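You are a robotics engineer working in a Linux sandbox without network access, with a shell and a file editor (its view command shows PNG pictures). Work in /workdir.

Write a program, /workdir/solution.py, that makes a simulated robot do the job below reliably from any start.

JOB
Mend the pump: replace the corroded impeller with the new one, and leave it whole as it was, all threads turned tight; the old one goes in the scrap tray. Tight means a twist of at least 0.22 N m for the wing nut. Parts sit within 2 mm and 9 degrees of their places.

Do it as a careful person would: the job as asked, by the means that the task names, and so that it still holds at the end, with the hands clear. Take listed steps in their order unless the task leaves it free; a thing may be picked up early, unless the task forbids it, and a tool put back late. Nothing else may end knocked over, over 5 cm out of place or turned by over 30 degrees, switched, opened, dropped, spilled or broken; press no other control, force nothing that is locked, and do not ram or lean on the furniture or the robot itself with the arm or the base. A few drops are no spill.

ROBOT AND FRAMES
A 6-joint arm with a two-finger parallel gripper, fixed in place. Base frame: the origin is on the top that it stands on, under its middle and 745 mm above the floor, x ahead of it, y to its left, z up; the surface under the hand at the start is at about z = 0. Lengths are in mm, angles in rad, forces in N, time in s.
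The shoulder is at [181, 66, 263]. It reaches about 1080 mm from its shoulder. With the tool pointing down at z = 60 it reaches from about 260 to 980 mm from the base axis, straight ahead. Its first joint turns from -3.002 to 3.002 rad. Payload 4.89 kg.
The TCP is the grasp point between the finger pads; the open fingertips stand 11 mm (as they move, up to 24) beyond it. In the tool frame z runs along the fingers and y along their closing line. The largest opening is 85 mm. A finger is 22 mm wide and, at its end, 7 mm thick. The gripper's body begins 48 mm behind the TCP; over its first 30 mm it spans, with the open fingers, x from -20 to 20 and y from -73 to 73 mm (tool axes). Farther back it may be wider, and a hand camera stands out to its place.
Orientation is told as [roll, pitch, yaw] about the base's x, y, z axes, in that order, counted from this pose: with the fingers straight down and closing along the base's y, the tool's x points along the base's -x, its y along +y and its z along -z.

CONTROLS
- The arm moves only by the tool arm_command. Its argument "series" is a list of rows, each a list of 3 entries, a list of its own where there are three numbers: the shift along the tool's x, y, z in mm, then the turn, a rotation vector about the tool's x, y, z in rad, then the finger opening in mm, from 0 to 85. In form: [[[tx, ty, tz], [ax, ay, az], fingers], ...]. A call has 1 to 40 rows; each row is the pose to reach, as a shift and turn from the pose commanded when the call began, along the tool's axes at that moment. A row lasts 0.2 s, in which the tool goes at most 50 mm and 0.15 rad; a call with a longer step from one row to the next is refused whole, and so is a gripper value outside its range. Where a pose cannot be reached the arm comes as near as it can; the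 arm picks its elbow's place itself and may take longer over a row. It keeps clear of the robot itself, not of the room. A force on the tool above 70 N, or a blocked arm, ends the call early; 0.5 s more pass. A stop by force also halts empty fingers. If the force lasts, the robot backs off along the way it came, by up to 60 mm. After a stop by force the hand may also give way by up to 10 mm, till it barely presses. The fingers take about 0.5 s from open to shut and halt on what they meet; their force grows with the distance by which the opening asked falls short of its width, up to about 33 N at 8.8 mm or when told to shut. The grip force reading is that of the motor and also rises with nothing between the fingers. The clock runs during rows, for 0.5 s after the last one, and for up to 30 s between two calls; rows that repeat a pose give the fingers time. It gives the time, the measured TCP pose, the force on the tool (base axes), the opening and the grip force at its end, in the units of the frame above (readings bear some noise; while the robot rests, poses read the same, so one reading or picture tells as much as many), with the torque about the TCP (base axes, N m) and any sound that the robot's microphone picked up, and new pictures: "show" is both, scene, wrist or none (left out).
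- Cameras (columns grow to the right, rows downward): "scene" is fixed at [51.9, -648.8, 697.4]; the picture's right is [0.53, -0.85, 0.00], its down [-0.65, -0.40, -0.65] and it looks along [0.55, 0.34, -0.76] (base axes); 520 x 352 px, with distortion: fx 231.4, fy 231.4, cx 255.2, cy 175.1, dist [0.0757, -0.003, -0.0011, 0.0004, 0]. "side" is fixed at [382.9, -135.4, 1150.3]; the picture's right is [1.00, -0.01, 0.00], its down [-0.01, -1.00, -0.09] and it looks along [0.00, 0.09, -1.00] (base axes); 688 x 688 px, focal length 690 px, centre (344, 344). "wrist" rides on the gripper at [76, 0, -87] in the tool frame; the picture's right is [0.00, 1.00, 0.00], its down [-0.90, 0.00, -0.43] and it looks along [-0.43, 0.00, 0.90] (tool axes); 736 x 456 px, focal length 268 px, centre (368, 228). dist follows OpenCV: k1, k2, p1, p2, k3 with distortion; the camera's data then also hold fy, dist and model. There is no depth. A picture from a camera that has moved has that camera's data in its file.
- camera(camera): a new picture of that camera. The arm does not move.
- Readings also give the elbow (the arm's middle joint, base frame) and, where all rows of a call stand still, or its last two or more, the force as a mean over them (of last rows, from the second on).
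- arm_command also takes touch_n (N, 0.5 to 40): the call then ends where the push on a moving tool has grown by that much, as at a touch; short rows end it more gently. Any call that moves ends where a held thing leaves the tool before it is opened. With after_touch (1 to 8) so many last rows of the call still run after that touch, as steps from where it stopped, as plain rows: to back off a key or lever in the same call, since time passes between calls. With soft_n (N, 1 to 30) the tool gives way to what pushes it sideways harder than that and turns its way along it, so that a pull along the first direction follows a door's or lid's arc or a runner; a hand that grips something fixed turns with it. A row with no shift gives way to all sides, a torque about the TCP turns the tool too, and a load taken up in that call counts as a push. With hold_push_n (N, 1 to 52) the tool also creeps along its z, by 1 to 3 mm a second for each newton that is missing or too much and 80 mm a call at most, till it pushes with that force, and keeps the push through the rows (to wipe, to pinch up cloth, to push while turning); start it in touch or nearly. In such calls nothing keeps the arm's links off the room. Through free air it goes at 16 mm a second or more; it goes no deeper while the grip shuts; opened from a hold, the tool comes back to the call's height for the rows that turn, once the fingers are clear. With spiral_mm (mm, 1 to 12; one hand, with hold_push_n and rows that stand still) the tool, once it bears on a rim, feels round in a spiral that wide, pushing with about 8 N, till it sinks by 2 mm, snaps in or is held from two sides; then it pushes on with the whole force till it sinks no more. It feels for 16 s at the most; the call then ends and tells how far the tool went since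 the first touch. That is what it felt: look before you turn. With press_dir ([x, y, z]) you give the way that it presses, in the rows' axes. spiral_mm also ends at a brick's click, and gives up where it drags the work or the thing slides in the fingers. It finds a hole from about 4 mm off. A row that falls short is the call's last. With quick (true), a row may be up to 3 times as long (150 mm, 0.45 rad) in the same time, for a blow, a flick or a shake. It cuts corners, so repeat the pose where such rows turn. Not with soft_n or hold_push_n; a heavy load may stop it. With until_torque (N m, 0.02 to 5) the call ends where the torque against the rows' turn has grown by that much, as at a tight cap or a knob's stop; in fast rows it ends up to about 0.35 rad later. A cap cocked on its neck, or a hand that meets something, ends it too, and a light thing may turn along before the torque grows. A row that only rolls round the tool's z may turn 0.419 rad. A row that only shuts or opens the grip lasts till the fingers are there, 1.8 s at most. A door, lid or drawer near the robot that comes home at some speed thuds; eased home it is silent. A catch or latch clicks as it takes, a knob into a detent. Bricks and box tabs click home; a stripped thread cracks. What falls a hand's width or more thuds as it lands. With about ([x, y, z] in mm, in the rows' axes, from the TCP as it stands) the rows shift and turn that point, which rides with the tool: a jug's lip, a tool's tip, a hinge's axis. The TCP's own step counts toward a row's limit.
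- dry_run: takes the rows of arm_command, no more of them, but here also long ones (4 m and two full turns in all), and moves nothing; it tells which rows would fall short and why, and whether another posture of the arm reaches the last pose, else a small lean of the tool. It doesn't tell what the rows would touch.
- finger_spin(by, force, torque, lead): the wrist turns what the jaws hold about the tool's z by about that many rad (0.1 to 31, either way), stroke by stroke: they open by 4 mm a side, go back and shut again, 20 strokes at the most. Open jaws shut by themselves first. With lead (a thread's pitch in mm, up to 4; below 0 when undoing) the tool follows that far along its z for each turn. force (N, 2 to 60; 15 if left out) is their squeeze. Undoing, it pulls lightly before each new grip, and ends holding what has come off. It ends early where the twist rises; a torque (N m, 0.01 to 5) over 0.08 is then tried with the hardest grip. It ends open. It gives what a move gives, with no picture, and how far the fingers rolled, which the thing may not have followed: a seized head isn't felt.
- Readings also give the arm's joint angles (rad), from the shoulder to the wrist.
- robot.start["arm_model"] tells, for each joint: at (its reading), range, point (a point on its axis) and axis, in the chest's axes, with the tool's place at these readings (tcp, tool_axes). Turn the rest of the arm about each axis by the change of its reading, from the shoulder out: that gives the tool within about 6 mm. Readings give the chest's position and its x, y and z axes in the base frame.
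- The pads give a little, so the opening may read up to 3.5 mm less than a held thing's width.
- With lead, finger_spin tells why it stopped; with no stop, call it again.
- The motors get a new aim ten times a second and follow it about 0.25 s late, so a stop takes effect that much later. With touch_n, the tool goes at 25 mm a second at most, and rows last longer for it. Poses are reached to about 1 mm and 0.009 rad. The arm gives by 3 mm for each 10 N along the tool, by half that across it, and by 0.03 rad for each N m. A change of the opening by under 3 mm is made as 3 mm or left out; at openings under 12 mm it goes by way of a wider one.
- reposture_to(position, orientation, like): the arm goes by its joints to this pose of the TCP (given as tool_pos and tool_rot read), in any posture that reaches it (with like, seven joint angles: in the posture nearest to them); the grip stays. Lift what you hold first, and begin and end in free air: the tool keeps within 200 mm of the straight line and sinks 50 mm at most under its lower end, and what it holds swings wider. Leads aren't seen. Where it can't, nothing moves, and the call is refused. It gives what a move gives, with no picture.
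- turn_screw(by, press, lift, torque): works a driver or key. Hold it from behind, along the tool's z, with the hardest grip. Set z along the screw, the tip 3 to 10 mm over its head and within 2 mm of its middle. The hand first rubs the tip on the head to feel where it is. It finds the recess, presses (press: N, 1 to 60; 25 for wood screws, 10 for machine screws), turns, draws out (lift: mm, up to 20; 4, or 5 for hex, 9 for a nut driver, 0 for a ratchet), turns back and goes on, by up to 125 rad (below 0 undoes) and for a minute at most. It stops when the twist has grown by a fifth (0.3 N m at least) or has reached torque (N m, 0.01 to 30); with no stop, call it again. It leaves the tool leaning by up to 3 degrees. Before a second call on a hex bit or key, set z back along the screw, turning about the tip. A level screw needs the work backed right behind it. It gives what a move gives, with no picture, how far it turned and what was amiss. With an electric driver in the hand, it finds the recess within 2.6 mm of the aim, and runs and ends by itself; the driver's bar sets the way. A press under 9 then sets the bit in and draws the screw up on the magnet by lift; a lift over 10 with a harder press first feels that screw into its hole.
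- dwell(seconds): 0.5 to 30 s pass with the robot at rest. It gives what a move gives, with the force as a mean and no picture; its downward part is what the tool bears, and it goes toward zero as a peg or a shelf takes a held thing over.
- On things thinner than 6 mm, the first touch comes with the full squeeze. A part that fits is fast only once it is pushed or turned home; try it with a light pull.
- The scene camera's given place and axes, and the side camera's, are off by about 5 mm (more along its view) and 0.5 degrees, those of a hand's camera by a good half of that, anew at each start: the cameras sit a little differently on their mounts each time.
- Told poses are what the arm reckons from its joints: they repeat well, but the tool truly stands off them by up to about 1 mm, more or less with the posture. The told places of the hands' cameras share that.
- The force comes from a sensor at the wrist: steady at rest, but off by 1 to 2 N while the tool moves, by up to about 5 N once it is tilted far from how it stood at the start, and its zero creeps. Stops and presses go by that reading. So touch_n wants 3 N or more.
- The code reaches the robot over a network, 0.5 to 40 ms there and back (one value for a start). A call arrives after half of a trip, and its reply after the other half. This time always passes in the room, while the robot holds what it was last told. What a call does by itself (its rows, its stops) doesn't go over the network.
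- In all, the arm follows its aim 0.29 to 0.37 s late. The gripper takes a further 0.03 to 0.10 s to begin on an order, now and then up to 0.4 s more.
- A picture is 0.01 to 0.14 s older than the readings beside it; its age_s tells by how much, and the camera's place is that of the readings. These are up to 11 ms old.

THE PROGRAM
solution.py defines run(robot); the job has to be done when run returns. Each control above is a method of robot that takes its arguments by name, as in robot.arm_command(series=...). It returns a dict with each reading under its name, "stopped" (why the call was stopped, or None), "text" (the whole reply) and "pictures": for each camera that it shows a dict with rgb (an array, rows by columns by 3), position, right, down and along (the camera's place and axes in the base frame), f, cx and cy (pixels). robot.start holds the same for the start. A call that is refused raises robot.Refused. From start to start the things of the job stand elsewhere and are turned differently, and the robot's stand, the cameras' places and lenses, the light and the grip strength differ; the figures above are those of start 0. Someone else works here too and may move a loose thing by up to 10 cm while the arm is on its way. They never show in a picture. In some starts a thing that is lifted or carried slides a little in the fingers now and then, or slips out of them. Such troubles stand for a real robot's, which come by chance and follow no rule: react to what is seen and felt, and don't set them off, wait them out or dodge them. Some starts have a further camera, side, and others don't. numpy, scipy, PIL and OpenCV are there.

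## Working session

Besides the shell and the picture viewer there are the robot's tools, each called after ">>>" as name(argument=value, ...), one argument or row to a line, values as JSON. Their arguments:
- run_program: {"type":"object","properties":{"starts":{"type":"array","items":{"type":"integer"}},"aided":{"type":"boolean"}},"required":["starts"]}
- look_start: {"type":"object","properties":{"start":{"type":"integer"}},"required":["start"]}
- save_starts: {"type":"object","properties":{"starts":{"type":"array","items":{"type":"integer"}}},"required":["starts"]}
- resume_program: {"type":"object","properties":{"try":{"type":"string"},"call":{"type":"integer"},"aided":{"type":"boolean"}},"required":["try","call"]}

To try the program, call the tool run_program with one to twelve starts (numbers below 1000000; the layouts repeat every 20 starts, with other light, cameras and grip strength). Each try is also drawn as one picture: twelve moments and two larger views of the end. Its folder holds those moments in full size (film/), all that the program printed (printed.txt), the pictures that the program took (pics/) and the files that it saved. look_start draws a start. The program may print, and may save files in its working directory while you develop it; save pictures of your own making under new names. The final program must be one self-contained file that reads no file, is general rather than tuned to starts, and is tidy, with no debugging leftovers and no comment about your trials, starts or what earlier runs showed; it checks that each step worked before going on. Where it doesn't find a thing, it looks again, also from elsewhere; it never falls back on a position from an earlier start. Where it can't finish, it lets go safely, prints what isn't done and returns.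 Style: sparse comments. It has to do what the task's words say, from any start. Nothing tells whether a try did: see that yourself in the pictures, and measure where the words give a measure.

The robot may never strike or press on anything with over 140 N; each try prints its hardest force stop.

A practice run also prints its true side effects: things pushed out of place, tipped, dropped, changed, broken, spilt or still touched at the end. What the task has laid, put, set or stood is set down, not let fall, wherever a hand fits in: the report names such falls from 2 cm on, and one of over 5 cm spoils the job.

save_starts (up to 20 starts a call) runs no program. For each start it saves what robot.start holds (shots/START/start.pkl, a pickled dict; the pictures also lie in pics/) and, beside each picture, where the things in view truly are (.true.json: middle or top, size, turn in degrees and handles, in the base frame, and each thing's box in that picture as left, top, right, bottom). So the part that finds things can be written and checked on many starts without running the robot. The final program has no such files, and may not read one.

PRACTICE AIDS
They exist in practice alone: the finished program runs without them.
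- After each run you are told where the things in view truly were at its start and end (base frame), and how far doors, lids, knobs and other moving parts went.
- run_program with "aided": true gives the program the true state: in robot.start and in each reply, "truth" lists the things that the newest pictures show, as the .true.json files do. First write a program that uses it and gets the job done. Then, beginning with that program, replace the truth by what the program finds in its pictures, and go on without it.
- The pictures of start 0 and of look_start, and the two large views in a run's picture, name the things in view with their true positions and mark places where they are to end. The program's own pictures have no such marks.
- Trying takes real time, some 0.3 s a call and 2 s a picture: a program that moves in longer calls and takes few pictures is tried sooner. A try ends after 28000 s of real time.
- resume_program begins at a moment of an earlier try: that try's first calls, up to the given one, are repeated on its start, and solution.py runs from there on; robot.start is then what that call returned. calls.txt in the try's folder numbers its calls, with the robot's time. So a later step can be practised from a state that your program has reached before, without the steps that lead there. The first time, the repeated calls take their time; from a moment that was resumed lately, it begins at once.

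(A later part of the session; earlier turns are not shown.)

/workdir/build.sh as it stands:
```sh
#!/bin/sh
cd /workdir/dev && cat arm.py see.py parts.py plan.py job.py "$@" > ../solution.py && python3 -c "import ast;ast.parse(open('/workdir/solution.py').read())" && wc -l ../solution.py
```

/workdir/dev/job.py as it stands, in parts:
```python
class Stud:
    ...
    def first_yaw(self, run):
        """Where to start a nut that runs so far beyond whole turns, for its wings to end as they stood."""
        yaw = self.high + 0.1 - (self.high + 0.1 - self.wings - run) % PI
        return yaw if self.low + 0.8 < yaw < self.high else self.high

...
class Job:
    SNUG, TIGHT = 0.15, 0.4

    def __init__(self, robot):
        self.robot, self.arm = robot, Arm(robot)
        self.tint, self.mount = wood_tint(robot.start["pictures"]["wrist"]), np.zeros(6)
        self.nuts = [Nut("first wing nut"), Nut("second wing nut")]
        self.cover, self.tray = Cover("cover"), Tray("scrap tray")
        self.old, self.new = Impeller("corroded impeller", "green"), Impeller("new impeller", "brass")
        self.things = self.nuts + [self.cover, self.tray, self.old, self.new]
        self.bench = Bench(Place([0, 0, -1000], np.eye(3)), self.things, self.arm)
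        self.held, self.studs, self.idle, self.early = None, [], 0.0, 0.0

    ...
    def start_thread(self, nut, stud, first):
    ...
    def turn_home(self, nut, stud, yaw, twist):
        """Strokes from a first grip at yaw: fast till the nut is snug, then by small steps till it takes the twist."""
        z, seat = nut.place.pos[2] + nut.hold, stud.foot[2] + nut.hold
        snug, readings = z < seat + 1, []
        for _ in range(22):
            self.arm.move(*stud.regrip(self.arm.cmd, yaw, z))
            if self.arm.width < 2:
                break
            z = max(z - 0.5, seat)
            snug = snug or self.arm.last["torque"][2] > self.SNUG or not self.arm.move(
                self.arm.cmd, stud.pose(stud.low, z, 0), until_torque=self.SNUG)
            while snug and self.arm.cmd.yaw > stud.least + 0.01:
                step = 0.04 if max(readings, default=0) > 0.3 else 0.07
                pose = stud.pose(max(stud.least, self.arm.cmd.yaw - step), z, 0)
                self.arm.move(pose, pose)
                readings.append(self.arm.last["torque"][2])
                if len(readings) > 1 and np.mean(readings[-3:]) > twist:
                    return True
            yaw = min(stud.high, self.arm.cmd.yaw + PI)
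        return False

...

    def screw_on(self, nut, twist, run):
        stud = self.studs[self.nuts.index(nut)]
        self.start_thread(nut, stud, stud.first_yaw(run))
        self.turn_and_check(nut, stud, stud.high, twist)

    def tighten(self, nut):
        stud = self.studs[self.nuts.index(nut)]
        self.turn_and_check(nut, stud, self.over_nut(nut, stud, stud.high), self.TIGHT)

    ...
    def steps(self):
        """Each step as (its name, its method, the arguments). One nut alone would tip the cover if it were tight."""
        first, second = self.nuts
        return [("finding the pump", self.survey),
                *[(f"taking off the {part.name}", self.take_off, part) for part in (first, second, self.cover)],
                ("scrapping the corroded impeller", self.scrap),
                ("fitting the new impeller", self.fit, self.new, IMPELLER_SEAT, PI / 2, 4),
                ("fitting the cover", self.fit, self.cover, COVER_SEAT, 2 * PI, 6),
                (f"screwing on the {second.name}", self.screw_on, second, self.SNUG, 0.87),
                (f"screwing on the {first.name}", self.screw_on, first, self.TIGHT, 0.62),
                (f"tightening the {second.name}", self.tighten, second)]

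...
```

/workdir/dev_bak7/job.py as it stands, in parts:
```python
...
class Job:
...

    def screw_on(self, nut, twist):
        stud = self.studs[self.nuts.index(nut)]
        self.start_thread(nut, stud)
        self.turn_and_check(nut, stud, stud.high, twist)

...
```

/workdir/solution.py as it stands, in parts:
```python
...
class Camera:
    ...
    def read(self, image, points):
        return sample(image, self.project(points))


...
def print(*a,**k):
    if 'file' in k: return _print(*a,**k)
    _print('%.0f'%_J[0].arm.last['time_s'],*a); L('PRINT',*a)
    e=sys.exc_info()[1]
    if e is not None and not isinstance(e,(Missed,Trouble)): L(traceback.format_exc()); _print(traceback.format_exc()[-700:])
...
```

```bash
cd /workdir && python3 - <<'E'
import sys; sys.path.insert(0,'/workdir/dev'); from ed import ed
ed('job.py',
"    SNUG, TIGHT = 0.15, 0.4\n",
"    SNUG, TIGHT = 0.15, 0.4\n    # Each nut's run beyond whole turns; the one that goes back on first tips the cover and runs farther.\n    RUNS = 0.62, 0.87\n",
"""    def screw_on(self, nut, twist, run):
        stud = self.studs[self.nuts.index(nut)]
        self.start_thread(nut, stud, stud.first_yaw(run))
""","""    def screw_on(self, nut, twist):
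        stud, run = (each[self.nuts.index(nut)] for each in (self.studs, self.RUNS))
        self.start_thread(nut, stud, stud.first_yaw(run))
""",
"self.SNUG, 0.87)","self.SNUG)","self.TIGHT, 0.62)","self.TIGHT)")
E
./build.sh; awk 'length>120{print FILENAME": "FNR": "length}' solution.py; python3 -m pyflakes solution.py 2>&1 | head; grep -n "open(\|import \|truth\|pickle\|sleep" solution.py; grep -n "#" solution.py
python3 - <<'E'
import ast,re,collections
src=open('/workdir/solution.py').read(); t=ast.parse(src)
words=collections.Counter(re.findall(r'[A-Za-z_]\w*',src))
names=set()
for n in ast.walk(t):
    if isinstance(n,(ast.FunctionDef,ast.ClassDef)): names.add(n.name)
    if isinstance(n,ast.Name) and isinstance(n.ctx,ast.Store): names.add(n.id)
    if isinstance(n,ast.Attribute) and isinstance(n.ctx,ast.Store): names.add(n.attr)
print('used once:',[n for n in names if words[n]<2])
for f in ast.walk(t):
    if isinstance(f,ast.FunctionDef):
        st={n.id for n in ast.walk(f) if isinstance(n,ast.Name) and isinstance(n.ctx,ast.Store)}
        ld={n.id for n in ast.walk(f) if isinstance(n,ast.Name) and isinstance(n.ctx,ast.Load)}
        if st-ld-{'_'}: print(f.name,st-ld)
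E
rm -rf dev_bak8; cp -r dev dev_bak8
```

```text
2010 ../solution.py
python3.13: No module named pyflakes
2:import collections
3:import functools
4:import itertools
5:import math
7:import cv2
8:import numpy as np
9:from scipy import ndimage, optimize
10:from scipy.spatial.distance import cdist
11:from scipy.spatial.transform import Rotation
217:            # Long rows need their turns counted on past half a turn.
635:# A way to grip a part that isn't the plain one. askew bounds the angle between the tool and its axis; cant tips the
636:# closing line. A "firm" grip can turn it, in a "loose" one it swings, a "rough" one only carries it to a freer place.
1391:    # Each nut's run beyond whole turns; the one that goes back on first tips the cover and runs farther.
1404:    # Moving and looking
1476:    # Finding things
1569:    # Taking and setting down
1664:        # Clutter may overhang, so the hand feels its way out from beside it before it goes higher.
1713:        # A touch that comes just as early as the last time shows that the thing has slid in the fingers.
1745:    # The threads
1878:    # The parts
1961:    # The whole
used once: ['__call__']
```

>>> run_program(
  starts=[300,301,302,303,304,305,306,307,308,309,310,311],
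)

```text
start 300: the program ran to its end; ended at 769 s after 246 calls; force stops 0; side effects: none; picture: runs/052_start300/film.png
truly, at the start (base frame, mm): new impeller middle [560.0, -93.0, 13.0], turned 31.0 degrees; pump cover middle [387.0, -179.0, 176.0], turned -45.0 degrees; wing nut middle [349.0, -120.0, 171.0], turned -45.0 degrees; wing nut middle [445.0, -216.0, 171.0], turned -45.0 degrees; corroded impeller middle [397.0, -168.0, 165.0], turned -45.0 degrees; scrap tray inside top [643.0, -202.0, 4.0], turned 142.0 degrees
truly, at the end (base frame, mm): new impeller middle [398.0, -168.0, 165.0], turned -45.0 degrees; pump cover middle [387.0, -180.0, 176.0], turned -45.0 degrees; wing nut middle [349.0, -120.0, 171.0], turned -50.0 degrees; wing nut middle [445.0, -216.0, 171.0], turned -47.0 degrees; corroded impeller middle [644.0, -203.0, 17.0], turned -32.0 degrees; scrap tray inside top [643.0, -202.0, 4.0], turned 142.0 degrees; scrap tray middle [643.0, -202.0, 14.0], turned 142.0 degrees
Trying again: the new impeller wasn't where it had been seen
The pump is mended.

start 301: the program ran to its end; ended at 770 s after 249 calls; force stops 0; side effects: none; picture: runs/052_start301/film.png
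truly, at the start (base frame, mm): new impeller middle [460.0, -323.0, 13.0], turned 34.0 degrees; pump cover middle [316.0, -179.0, 176.0], turned -45.0 degrees; wing nut middle [279.0, -120.0, 171.0], turned -45.0 degrees; wing nut middle [375.0, -216.0, 171.0], turned -45.0 degrees; corroded impeller middle [327.0, -168.0, 165.0], turned -45.0 degrees; scrap tray inside top [629.0, -325.0, 4.0], turned -45.0 degrees
truly, at the end (base frame, mm): new impeller middle [326.0, -168.0, 165.0], turned -45.0 degrees; pump cover middle [316.0, -179.0, 176.0], turned -45.0 degrees; wing nut middle [279.0, -120.0, 171.0], turned -48.0 degrees; wing nut middle [375.0, -216.0, 171.0], turned -49.0 degrees; corroded impeller middle [628.0, -325.0, 17.0], turned -42.0 degrees; scrap tray inside top [629.0, -325.0, 4.0], turned -45.0 degrees
Trying again: the second wing nut slipped out
The pump is mended.

start 302: the program ran to its end; ended at 699 s after 229 calls; force stops 0; side effects: none; picture: runs/052_start302/film.png
truly, at the start (base frame, mm): new impeller middle [618.0, -286.0, 13.0], turned 178.0 degrees; pump cover middle [351.0, -356.0, 176.0], turned -45.0 degrees; wing nut middle [314.0, -297.0, 171.0], turned -45.0 degrees; wing nut middle [410.0, -393.0, 171.0], turned -45.0 degrees; corroded impeller middle [362.0, -345.0, 165.0], turned -45.0 degrees; scrap tray inside top [665.0, -502.0, 4.0], turned -45.0 degrees
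truly, at the end (base frame, mm): new impeller middle [362.0, -345.0, 165.0], turned 135.0 degrees; pump cover middle [351.0, -356.0, 176.0], turned -45.0 degrees; wing nut middle [314.0, -297.0, 171.0], turned -43.0 degrees; wing nut middle [410.0, -393.0, 171.0], turned -45.0 degrees; corroded impeller middle [664.0, -502.0, 17.0], turned -50.0 degrees; scrap tray inside top [665.0, -502.0, 4.0], turned -45.0 degrees
The pump is mended.

start 303: the program ran to its end; ended at 714 s after 229 calls; force stops 0; side effects: none; picture: runs/052_start303/film.png
truly, at the start (base frame, mm): new impeller middle [410.0, -390.0, 13.0], turned -150.0 degrees; pump cover middle [245.0, -320.0, 176.0], turned -45.0 degrees; wing nut middle [208.0, -262.0, 171.0], turned -45.0 degrees; wing nut middle [304.0, -358.0, 171.0], turned -45.0 degrees; corroded impeller middle [256.0, -310.0, 165.0], turned -45.0 degrees; scrap tray inside top [559.0, -467.0, 4.0], turned -45.0 degrees; scrap tray middle [559.0, -467.0, 14.0], turned -45.0 degrees
truly, at the end (base frame, mm): new impeller middle [256.0, -310.0, 165.0], turned -135.0 degrees; pump cover middle [245.0, -321.0, 176.0], turned -45.0 degrees; wing nut middle [208.0, -262.0, 171.0], turned -50.0 degrees; wing nut middle [304.0, -358.0, 171.0], turned -46.0 degrees; corroded impeller middle [558.0, -469.0, 17.0], turned -55.0 degrees; scrap tray inside top [559.0, -467.0, 4.0], turned -45.0 degrees
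The pump is mended.

start 304: the program ran to its end; ended at 801 s after 272 calls; force stops 0; side effects: none; picture: runs/052_start304/film.png
truly, at the start (base frame, mm): new impeller middle [473.0, -306.0, 13.0], turned -54.0 degrees; pump cover middle [281.0, -285.0, 176.0], turned -45.0 degrees; wing nut middle [243.0, -226.0, 171.0], turned -45.0 degrees; wing nut middle [339.0, -323.0, 171.0], turned -45.0 degrees; corroded impeller middle [291.0, -274.0, 165.0], turned -45.0 degrees; scrap tray inside top [594.0, -431.0, 4.0], turned -45.0 degrees; scrap tray middle [594.0, -431.0, 14.0], turned -45.0 degrees
truly, at the end (base frame, mm): new impeller middle [291.0, -275.0, 165.0], turned -46.0 degrees; pump cover middle [280.0, -285.0, 176.0], turned -45.0 degrees; wing nut middle [243.0, -226.0, 171.0], turned -45.0 degrees; wing nut middle [339.0, -323.0, 171.0], turned -47.0 degrees; corroded impeller middle [593.0, -433.0, 17.0], turned -45.0 degrees; scrap tray inside top [594.0, -431.0, 4.0], turned -45.0 degrees
Trying again: the first wing nut slipped out
The pump is mended.

start 305: the program ran to its end; ended at 692 s after 225 calls; force stops 0; side effects: none; picture: runs/052_start305/film.png
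truly, at the start (base frame, mm): new impeller middle [675.0, -307.0, 13.0], turned -150.0 degrees; pump cover middle [422.0, -356.0, 176.0], turned -45.0 degrees; wing nut middle [385.0, -297.0, 171.0], turned -45.0 degrees; wing nut middle [481.0, -393.0, 171.0], turned -45.0 degrees; corroded impeller middle [433.0, -345.0, 165.0], turned -45.0 degrees; scrap tray inside top [643.0, -502.0, 4.0], turned 25.0 degrees
truly, at the end (base frame, mm): new impeller middle [433.0, -345.0, 165.0], turned -134.0 degrees; pump cover middle [422.0, -355.0, 176.0], turned -45.0 degrees; wing nut middle [385.0, -297.0, 171.0], turned -50.0 degrees; wing nut middle [481.0, -393.0, 171.0], turned -42.0 degrees; corroded impeller middle [643.0, -502.0, 17.0], turned -51.0 degrees; scrap tray inside top [643.0, -502.0, 4.0], turned 25.0 degrees; pump leaflet middle [413.0, 54.0, 133.0], turned -24.0 degrees
The pump is mended.

start 306: the program ran to its end; ended at 765 s after 248 calls; force stops 0; side effects: none; picture: runs/052_start306/film.png
truly, at the start (base frame, mm): new impeller middle [463.0, -218.0, 13.0], turned -132.0 degrees; pump cover middle [281.0, -214.0, 176.0], turned -45.0 degrees; wing nut middle [243.0, -156.0, 171.0], turned -45.0 degrees; wing nut middle [339.0, -252.0, 171.0], turned -45.0 degrees; corroded impeller middle [291.0, -204.0, 165.0], turned -45.0 degrees; scrap tray inside top [537.0, -354.0, 4.0], turned 106.0 degrees
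truly, at the end (base frame, mm): new impeller middle [291.0, -204.0, 165.0], turned -135.0 degrees; pump cover middle [280.0, -214.0, 176.0], turned -45.0 degrees; wing nut middle [243.0, -156.0, 171.0], turned -45.0 degrees; wing nut middle [339.0, -252.0, 171.0], turned -47.0 degrees; corroded impeller middle [538.0, -355.0, 17.0], turned -50.0 degrees; scrap tray inside top [537.0, -354.0, 4.0], turned 106.0 degrees; pump leaflet middle [205.0, 211.0, 133.0], turned -33.0 degrees
Trying again: the new impeller slipped out
The pump is mended.

start 307: the program ran to its end; ended at 701 s after 225 calls; force stops 0; side effects: none; picture: runs/052_start307/film.png
truly, at the start (base frame, mm): new impeller middle [505.0, -475.0, 13.0], turned -40.0 degrees; pump cover middle [351.0, -356.0, 176.0], turned -45.0 degrees; wing nut middle [314.0, -297.0, 171.0], turned -45.0 degrees; wing nut middle [410.0, -393.0, 171.0], turned -45.0 degrees; corroded impeller middle [362.0, -345.0, 165.0], turned -45.0 degrees; scrap tray inside top [665.0, -502.0, 4.0], turned -45.0 degrees
truly, at the end (base frame, mm): new impeller middle [362.0, -345.0, 165.0], turned 45.0 degrees; pump cover middle [351.0, -356.0, 176.0], turned -45.0 degrees; wing nut middle [314.0, -297.0, 171.0], turned -48.0 degrees; wing nut middle [410.0, -393.0, 171.0], turned -44.0 degrees; corroded impeller middle [664.0, -501.0, 17.0], turned -50.0 degrees; scrap tray inside top [665.0, -502.0, 4.0], turned -45.0 degrees
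The pump is mended.

start 308: the program ran to its end; ended at 721 s after 226 calls; force stops 0; side effects: none; picture: runs/052_start308/film.png
truly, at the start (base frame, mm): new impeller middle [353.0, -374.0, 13.0], turned -135.0 degrees; pump cover middle [245.0, -250.0, 176.0], turned -45.0 degrees; wing nut middle [208.0, -191.0, 171.0], turned -45.0 degrees; wing nut middle [304.0, -287.0, 171.0], turned -45.0 degrees; corroded impeller middle [256.0, -239.0, 165.0], turned -45.0 degrees; scrap tray inside top [559.0, -396.0, 4.0], turned -45.0 degrees
truly, at the end (base frame, mm): new impeller middle [256.0, -239.0, 165.0], turned -135.0 degrees; pump cover middle [245.0, -250.0, 176.0], turned -45.0 degrees; wing nut middle [208.0, -191.0, 171.0], turned -47.0 degrees; wing nut middle [304.0, -287.0, 171.0], turned -46.0 degrees; corroded impeller middle [558.0, -395.0, 17.0], turned -51.0 degrees; scrap tray inside top [559.0, -396.0, 4.0], turned -45.0 degrees
The pump is mended.

start 309: the program ran to its end; ended at 755 s after 247 calls; force stops 0; side effects: none; picture: runs/052_start309/film.png
truly, at the start (base frame, mm): new impeller middle [481.0, -398.0, 13.0], turned 55.0 degrees; pump cover middle [316.0, -320.0, 176.0], turned -45.0 degrees; wing nut middle [279.0, -262.0, 171.0], turned -45.0 degrees; wing nut middle [375.0, -358.0, 171.0], turned -45.0 degrees; corroded impeller middle [327.0, -310.0, 165.0], turned -45.0 degrees; scrap tray inside top [629.0, -467.0, 4.0], turned -45.0 degrees
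truly, at the end (base frame, mm): new impeller middle [327.0, -310.0, 165.0], turned 134.0 degrees; pump cover middle [316.0, -320.0, 176.0], turned -45.0 degrees; wing nut middle [279.0, -262.0, 171.0], turned -45.0 degrees; wing nut middle [375.0, -358.0, 171.0], turned -42.0 degrees; corroded impeller middle [628.0, -466.0, 17.0], turned -7.0 degrees; scrap tray inside top [629.0, -467.0, 4.0], turned -45.0 degrees
Trying again: the corroded impeller slipped out
The pump is mended.

start 310: the program ran to its end; ended at 755 s after 242 calls; force stops 0; side effects: none; picture: runs/052_start310/film.png
truly, at the start (base frame, mm): new impeller middle [408.0, -413.0, 13.0], turned -56.0 degrees; pump cover middle [281.0, -285.0, 176.0], turned -45.0 degrees; wing nut middle [243.0, -226.0, 171.0], turned -45.0 degrees; wing nut middle [339.0, -323.0, 171.0], turned -45.0 degrees; corroded impeller middle [291.0, -274.0, 165.0], turned -45.0 degrees; scrap tray inside top [566.0, -359.0, 4.0], turned 90.0 degrees
truly, at the end (base frame, mm): new impeller middle [291.0, -275.0, 165.0], turned 43.0 degrees; pump cover middle [281.0, -285.0, 176.0], turned -44.0 degrees; wing nut middle [243.0, -226.0, 171.0], turned -46.0 degrees; wing nut middle [339.0, -323.0, 171.0], turned -45.0 degrees; corroded impeller middle [565.0, -359.0, 17.0], turned -48.0 degrees; scrap tray inside top [566.0, -359.0, 4.0], turned 90.0 degrees; pump leaflet middle [315.0, 127.0, 133.0], turned -27.0 degrees
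Trying again: the second wing nut wasn't where it had been seen
The pump is mended.

start 311: the program ran to its end; ended at 686 s after 226 calls; force stops 0; side effects: none; picture: runs/052_start311/film.png
truly, at the start (base frame, mm): new impeller middle [639.0, -296.0, 13.0], turned -65.0 degrees; pump cover middle [422.0, -285.0, 176.0], turned -45.0 degrees; wing nut middle [385.0, -226.0, 171.0], turned -45.0 degrees; wing nut middle [481.0, -323.0, 171.0], turned -45.0 degrees; corroded impeller middle [433.0, -274.0, 165.0], turned -45.0 degrees; scrap tray inside top [735.0, -431.0, 4.0], turned -45.0 degrees
truly, at the end (base frame, mm): new impeller middle [432.0, -275.0, 165.0], turned -44.0 degrees; pump cover middle [421.0, -285.0, 176.0], turned -45.0 degrees; wing nut middle [385.0, -226.0, 171.0], turned -44.0 degrees; wing nut middle [481.0, -323.0, 171.0], turned -47.0 degrees; corroded impeller middle [734.0, -431.0, 17.0], turned -39.0 degrees; scrap tray inside top [735.0, -431.0, 4.0], turned -45.0 degrees
The pump is mended.
```

View /workdir/runs/052_start304/film.png

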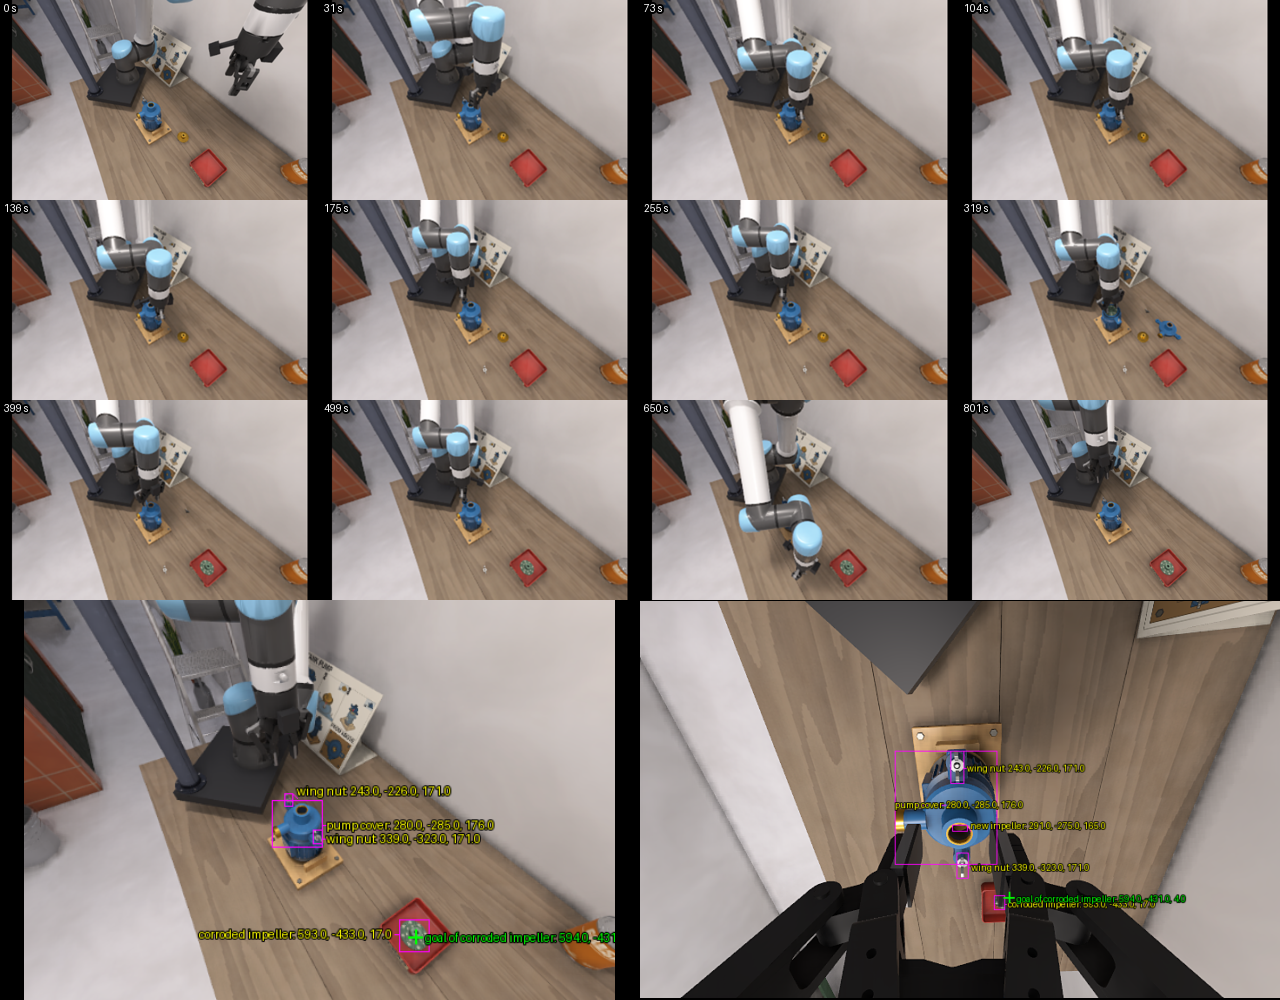

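>>> run_program(
  starts=[312,313,314,315,316,317,318,319,4012,4033,4056,4077],
)

```text
start 312: the program ran to its end; ended at 730 s after 281 calls; force stops 0; side effects: none; picture: runs/053_start312/film.png
truly, at the start (base frame, mm): new impeller middle [450.0, -135.0, 13.0], turned -66.0 degrees; pump cover middle [281.0, -144.0, 176.0], turned -45.0 degrees; wing nut middle [243.0, -85.0, 171.0], turned -45.0 degrees; wing nut middle [339.0, -181.0, 171.0], turned -45.0 degrees; corroded impeller middle [291.0, -133.0, 165.0], turned -45.0 degrees; scrap tray inside top [542.0, -285.0, 4.0], turned 168.0 degrees
truly, at the end (base frame, mm): new impeller middle [291.0, -133.0, 165.0], turned -49.0 degrees; pump cover middle [281.0, -144.0, 176.0], turned -45.0 degrees; wing nut middle [243.0, -85.0, 171.0], turned -48.0 degrees; wing nut middle [339.0, -181.0, 171.0], turned -42.0 degrees; corroded impeller middle [542.0, -285.0, 17.0], turned -45.0 degrees; scrap tray inside top [542.0, -285.0, 4.0], turned 168.0 degrees
The pump is mended.

start 313: the program ran to its end; ended at 715 s after 233 calls; force stops 0; side effects: none; picture: runs/053_start313/film.png
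truly, at the start (base frame, mm): new impeller middle [190.0, -701.0, 13.0], turned -157.0 degrees; pump cover middle [197.0, -500.0, 176.0], turned -90.0 degrees; wing nut middle [212.0, -432.0, 171.0], turned -90.0 degrees; wing nut middle [212.0, -568.0, 171.0], turned -90.0 degrees; corroded impeller middle [212.0, -500.0, 165.0], turned -90.0 degrees; scrap tray inside top [351.0, -610.0, 4.0], turned -95.0 degrees
truly, at the end (base frame, mm): new impeller middle [212.0, -500.0, 165.0], turned 90.0 degrees; pump cover middle [196.0, -500.0, 176.0], turned -90.0 degrees; wing nut middle [212.0, -432.0, 171.0], turned -92.0 degrees; wing nut middle [212.0, -568.0, 171.0], turned -91.0 degrees; corroded impeller middle [349.0, -611.0, 17.0], turned -76.0 degrees; scrap tray inside top [351.0, -610.0, 4.0], turned -95.0 degrees; scrap tray middle [351.0, -610.0, 14.0], turned -95.0 degrees
The pump is mended.

start 314: the program ran to its end; ended at 760 s after 249 calls; force stops 0; side effects: none; picture: runs/053_start314/film.png
truly, at the start (base frame, mm): new impeller middle [447.0, -341.0, 13.0], turned -70.0 degrees; pump cover middle [316.0, -179.0, 176.0], turned -45.0 degrees; wing nut middle [279.0, -120.0, 171.0], turned -45.0 degrees; wing nut middle [375.0, -216.0, 171.0], turned -45.0 degrees; corroded impeller middle [327.0, -168.0, 165.0], turned -45.0 degrees; scrap tray inside top [629.0, -325.0, 4.0], turned -45.0 degrees
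truly, at the end (base frame, mm): new impeller middle [327.0, -168.0, 165.0], turned -135.0 degrees; pump cover middle [316.0, -178.0, 176.0], turned -45.0 degrees; wing nut middle [279.0, -120.0, 171.0], turned -44.0 degrees; wing nut middle [375.0, -216.0, 171.0], turned -49.0 degrees; corroded impeller middle [628.0, -325.0, 17.0], turned -41.0 degrees; scrap tray inside top [629.0, -325.0, 4.0], turned -45.0 degrees; pump leaflet middle [236.0, 256.0, 133.0], turned -31.0 degrees
Trying again: the cover wasn't where it had been seen
The pump is mended.

start 315: the program ran to its end; ended at 693 s after 225 calls; force stops 0; side effects: none; picture: runs/053_start315/film.png
truly, at the start (base frame, mm): new impeller middle [126.0, -619.0, 13.0], turned -114.0 degrees; pump cover middle [197.0, -500.0, 176.0], turned -90.0 degrees; wing nut middle [212.0, -432.0, 171.0], turned -90.0 degrees; wing nut middle [212.0, -568.0, 171.0], turned -90.0 degrees; corroded impeller middle [212.0, -500.0, 165.0], turned -90.0 degrees; scrap tray inside top [274.0, -667.0, 4.0], turned 7.0 degrees; scrap tray middle [274.0, -667.0, 14.0], turned 7.0 degrees
truly, at the end (base frame, mm): new impeller middle [212.0, -500.0, 165.0], turned 90.0 degrees; pump cover middle [198.0, -500.0, 176.0], turned -90.0 degrees; wing nut middle [212.0, -432.0, 171.0], turned -89.0 degrees; wing nut middle [212.0, -568.0, 171.0], turned -91.0 degrees; corroded impeller middle [274.0, -667.0, 17.0], turned -106.0 degrees; scrap tray inside top [274.0, -667.0, 4.0], turned 7.0 degrees; scrap tray middle [274.0, -667.0, 14.0], turned 7.0 degrees
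The pump is mended.

start 316: the program ran to its end; ended at 695 s after 229 calls; force stops 0; side effects: none; picture: runs/053_start316/film.png
truly, at the start (base frame, mm): new impeller middle [166.0, -649.0, 13.0], turned -151.0 degrees; pump cover middle [147.0, -450.0, 176.0], turned -90.0 degrees; wing nut middle [162.0, -382.0, 171.0], turned -90.0 degrees; wing nut middle [162.0, -518.0, 171.0], turned -90.0 degrees; corroded impeller middle [162.0, -450.0, 165.0], turned -90.0 degrees; scrap tray inside top [265.0, -775.0, 4.0], turned -90.0 degrees
truly, at the end (base frame, mm): new impeller middle [162.0, -450.0, 165.0], turned -87.0 degrees; pump cover middle [147.0, -449.0, 176.0], turned -90.0 degrees; wing nut middle [162.0, -382.0, 171.0], turned -92.0 degrees; wing nut middle [162.0, -518.0, 171.0], turned -91.0 degrees; corroded impeller middle [266.0, -773.0, 17.0], turned -82.0 degrees; scrap tray inside top [265.0, -775.0, 4.0], turned -90.0 degrees
The pump is mended.

start 317: the program ran to its end; ended at 721 s after 226 calls; force stops 0; side effects: none; picture: runs/053_start317/film.png
truly, at the start (base frame, mm): new impeller middle [553.0, -243.0, 13.0], turned 91.0 degrees; pump cover middle [281.0, -285.0, 176.0], turned -45.0 degrees; wing nut middle [243.0, -226.0, 171.0], turned -45.0 degrees; wing nut middle [339.0, -323.0, 171.0], turned -45.0 degrees; corroded impeller middle [291.0, -274.0, 165.0], turned -45.0 degrees; scrap tray inside top [594.0, -431.0, 4.0], turned -45.0 degrees
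truly, at the end (base frame, mm): new impeller middle [292.0, -274.0, 165.0], turned 46.0 degrees; pump cover middle [281.0, -285.0, 176.0], turned -45.0 degrees; wing nut middle [243.0, -226.0, 171.0], turned -46.0 degrees; wing nut middle [339.0, -323.0, 171.0], turned -44.0 degrees; corroded impeller middle [594.0, -431.0, 17.0], turned -50.0 degrees; scrap tray inside top [594.0, -431.0, 4.0], turned -45.0 degrees; pump leaflet middle [238.0, 154.0, 133.0], turned -40.0 degrees
The pump is mended.

start 318: the program ran to its end; ended at 696 s after 227 calls; force stops 0; side effects: none; picture: runs/053_start318/film.png
truly, at the start (base frame, mm): new impeller middle [495.0, -326.0, 13.0], turned -173.0 degrees; pump cover middle [351.0, -214.0, 176.0], turned -45.0 degrees; wing nut middle [314.0, -156.0, 171.0], turned -45.0 degrees; wing nut middle [410.0, -252.0, 171.0], turned -45.0 degrees; corroded impeller middle [362.0, -204.0, 165.0], turned -45.0 degrees; scrap tray inside top [665.0, -361.0, 4.0], turned -45.0 degrees
truly, at the end (base frame, mm): new impeller middle [362.0, -204.0, 165.0], turned -140.0 degrees; pump cover middle [352.0, -214.0, 176.0], turned -45.0 degrees; wing nut middle [314.0, -156.0, 171.0], turned -45.0 degrees; wing nut middle [410.0, -252.0, 171.0], turned -42.0 degrees; corroded impeller middle [665.0, -360.0, 17.0], turned -42.0 degrees; scrap tray inside top [665.0, -361.0, 4.0], turned -45.0 degrees
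The pump is mended.

start 319: the program ran to its end; ended at 766 s after 250 calls; force stops 0; side effects: none; picture: runs/053_start319/film.png
truly, at the start (base frame, mm): new impeller middle [476.0, -365.0, 13.0], turned 24.0 degrees; pump cover middle [351.0, -214.0, 176.0], turned -45.0 degrees; wing nut middle [314.0, -156.0, 171.0], turned -45.0 degrees; wing nut middle [410.0, -252.0, 171.0], turned -45.0 degrees; corroded impeller middle [362.0, -204.0, 165.0], turned -45.0 degrees; scrap tray inside top [665.0, -361.0, 4.0], turned -45.0 degrees
truly, at the end (base frame, mm): new impeller middle [362.0, -204.0, 165.0], turned -47.0 degrees; pump cover middle [351.0, -215.0, 176.0], turned -45.0 degrees; wing nut middle [314.0, -156.0, 171.0], turned -44.0 degrees; wing nut middle [410.0, -252.0, 171.0], turned -47.0 degrees; corroded impeller middle [664.0, -360.0, 17.0], turned -41.0 degrees; scrap tray inside top [665.0, -361.0, 4.0], turned -45.0 degrees
Trying again: the new impeller slipped out
The pump is mended.

start 4012: the program ran to its end; ended at 692 s after 282 calls; force stops 0; side effects: none; picture: runs/053_start4012/film.png
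truly, at the start (base frame, mm): new impeller middle [450.0, -135.0, 13.0], turned -66.0 degrees; pump cover middle [281.0, -144.0, 176.0], turned -45.0 degrees; wing nut middle [243.0, -85.0, 171.0], turned -45.0 degrees; wing nut middle [339.0, -181.0, 171.0], turned -45.0 degrees; corroded impeller middle [291.0, -133.0, 165.0], turned -45.0 degrees; scrap tray inside top [542.0, -285.0, 4.0], turned 168.0 degrees; scrap tray middle [542.0, -285.0, 14.0], turned 168.0 degrees
truly, at the end (base frame, mm): new impeller middle [291.0, -133.0, 165.0], turned -45.0 degrees; pump cover middle [280.0, -144.0, 176.0], turned -45.0 degrees; wing nut middle [243.0, -85.0, 171.0], turned -48.0 degrees; wing nut middle [339.0, -181.0, 171.0], turned -43.0 degrees; corroded impeller middle [543.0, -286.0, 17.0], turned -44.0 degrees; scrap tray inside top [542.0, -285.0, 4.0], turned 168.0 degrees
The pump is mended.

start 4033: the program ran to its end; ended at 736 s after 248 calls; force stops 0; side effects: none; picture: runs/053_start4033/film.png
truly, at the start (base frame, mm): new impeller middle [190.0, -701.0, 13.0], turned -157.0 degrees; pump cover middle [197.0, -500.0, 176.0], turned -90.0 degrees; wing nut middle [212.0, -432.0, 171.0], turned -90.0 degrees; wing nut middle [212.0, -568.0, 171.0], turned -90.0 degrees; corroded impeller middle [212.0, -500.0, 165.0], turned -90.0 degrees; scrap tray inside top [351.0, -610.0, 4.0], turned -95.0 degrees; scrap tray middle [351.0, -610.0, 14.0], turned -95.0 degrees
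truly, at the end (base frame, mm): new impeller middle [212.0, -500.0, 165.0], turned -178.0 degrees; pump cover middle [198.0, -500.0, 176.0], turned -90.0 degrees; wing nut middle [212.0, -432.0, 171.0], turned -89.0 degrees; wing nut middle [212.0, -568.0, 171.0], turned -94.0 degrees; corroded impeller middle [350.0, -611.0, 17.0], turned -75.0 degrees; scrap tray inside top [351.0, -610.0, 4.0], turned -95.0 degrees; scrap tray middle [351.0, -610.0, 14.0], turned -95.0 degrees
Trying again: the second wing nut slipped out
The pump is mended.

start 4056: the program ran to its end; ended at 748 s after 243 calls; force stops 0; side effects: none; picture: runs/053_start4056/film.png
truly, at the start (base frame, mm): new impeller middle [166.0, -649.0, 13.0], turned -151.0 degrees; pump cover middle [147.0, -450.0, 176.0], turned -90.0 degrees; wing nut middle [162.0, -382.0, 171.0], turned -90.0 degrees; wing nut middle [162.0, -518.0, 171.0], turned -90.0 degrees; corroded impeller middle [162.0, -450.0, 165.0], turned -90.0 degrees; scrap tray inside top [265.0, -775.0, 4.0], turned -90.0 degrees
truly, at the end (base frame, mm): new impeller middle [162.0, -450.0, 165.0], turned -90.0 degrees; pump cover middle [147.0, -450.0, 176.0], turned -90.0 degrees; wing nut middle [162.0, -382.0, 171.0], turned -91.0 degrees; wing nut middle [162.0, -518.0, 171.0], turned -87.0 degrees; corroded impeller middle [267.0, -775.0, 17.0], turned -84.0 degrees; scrap tray inside top [265.0, -775.0, 4.0], turned -90.0 degrees
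Trying again: the cover slipped out
The pump is mended.

start 4077: the program ran to its end; ended at 709 s after 224 calls; force stops 0; side effects: none; picture: runs/053_start4077/film.png
truly, at the start (base frame, mm): new impeller middle [553.0, -243.0, 13.0], turned 91.0 degrees; pump cover middle [281.0, -285.0, 176.0], turned -45.0 degrees; wing nut middle [243.0, -226.0, 171.0], turned -45.0 degrees; wing nut middle [339.0, -322.0, 171.0], turned -45.0 degrees; corroded impeller middle [291.0, -274.0, 165.0], turned -45.0 degrees; scrap tray inside top [594.0, -431.0, 4.0], turned -45.0 degrees
truly, at the end (base frame, mm): new impeller middle [291.0, -275.0, 165.0], turned 45.0 degrees; pump cover middle [281.0, -284.0, 176.0], turned -45.0 degrees; wing nut middle [243.0, -226.0, 171.0], turned -46.0 degrees; wing nut middle [339.0, -322.0, 171.0], turned -44.0 degrees; corroded impeller middle [594.0, -431.0, 17.0], turned -50.0 degrees; scrap tray inside top [594.0, -431.0, 4.0], turned -45.0 degrees; pump leaflet middle [237.0, 154.0, 133.0], turned -40.0 degrees
The pump is mended.
```

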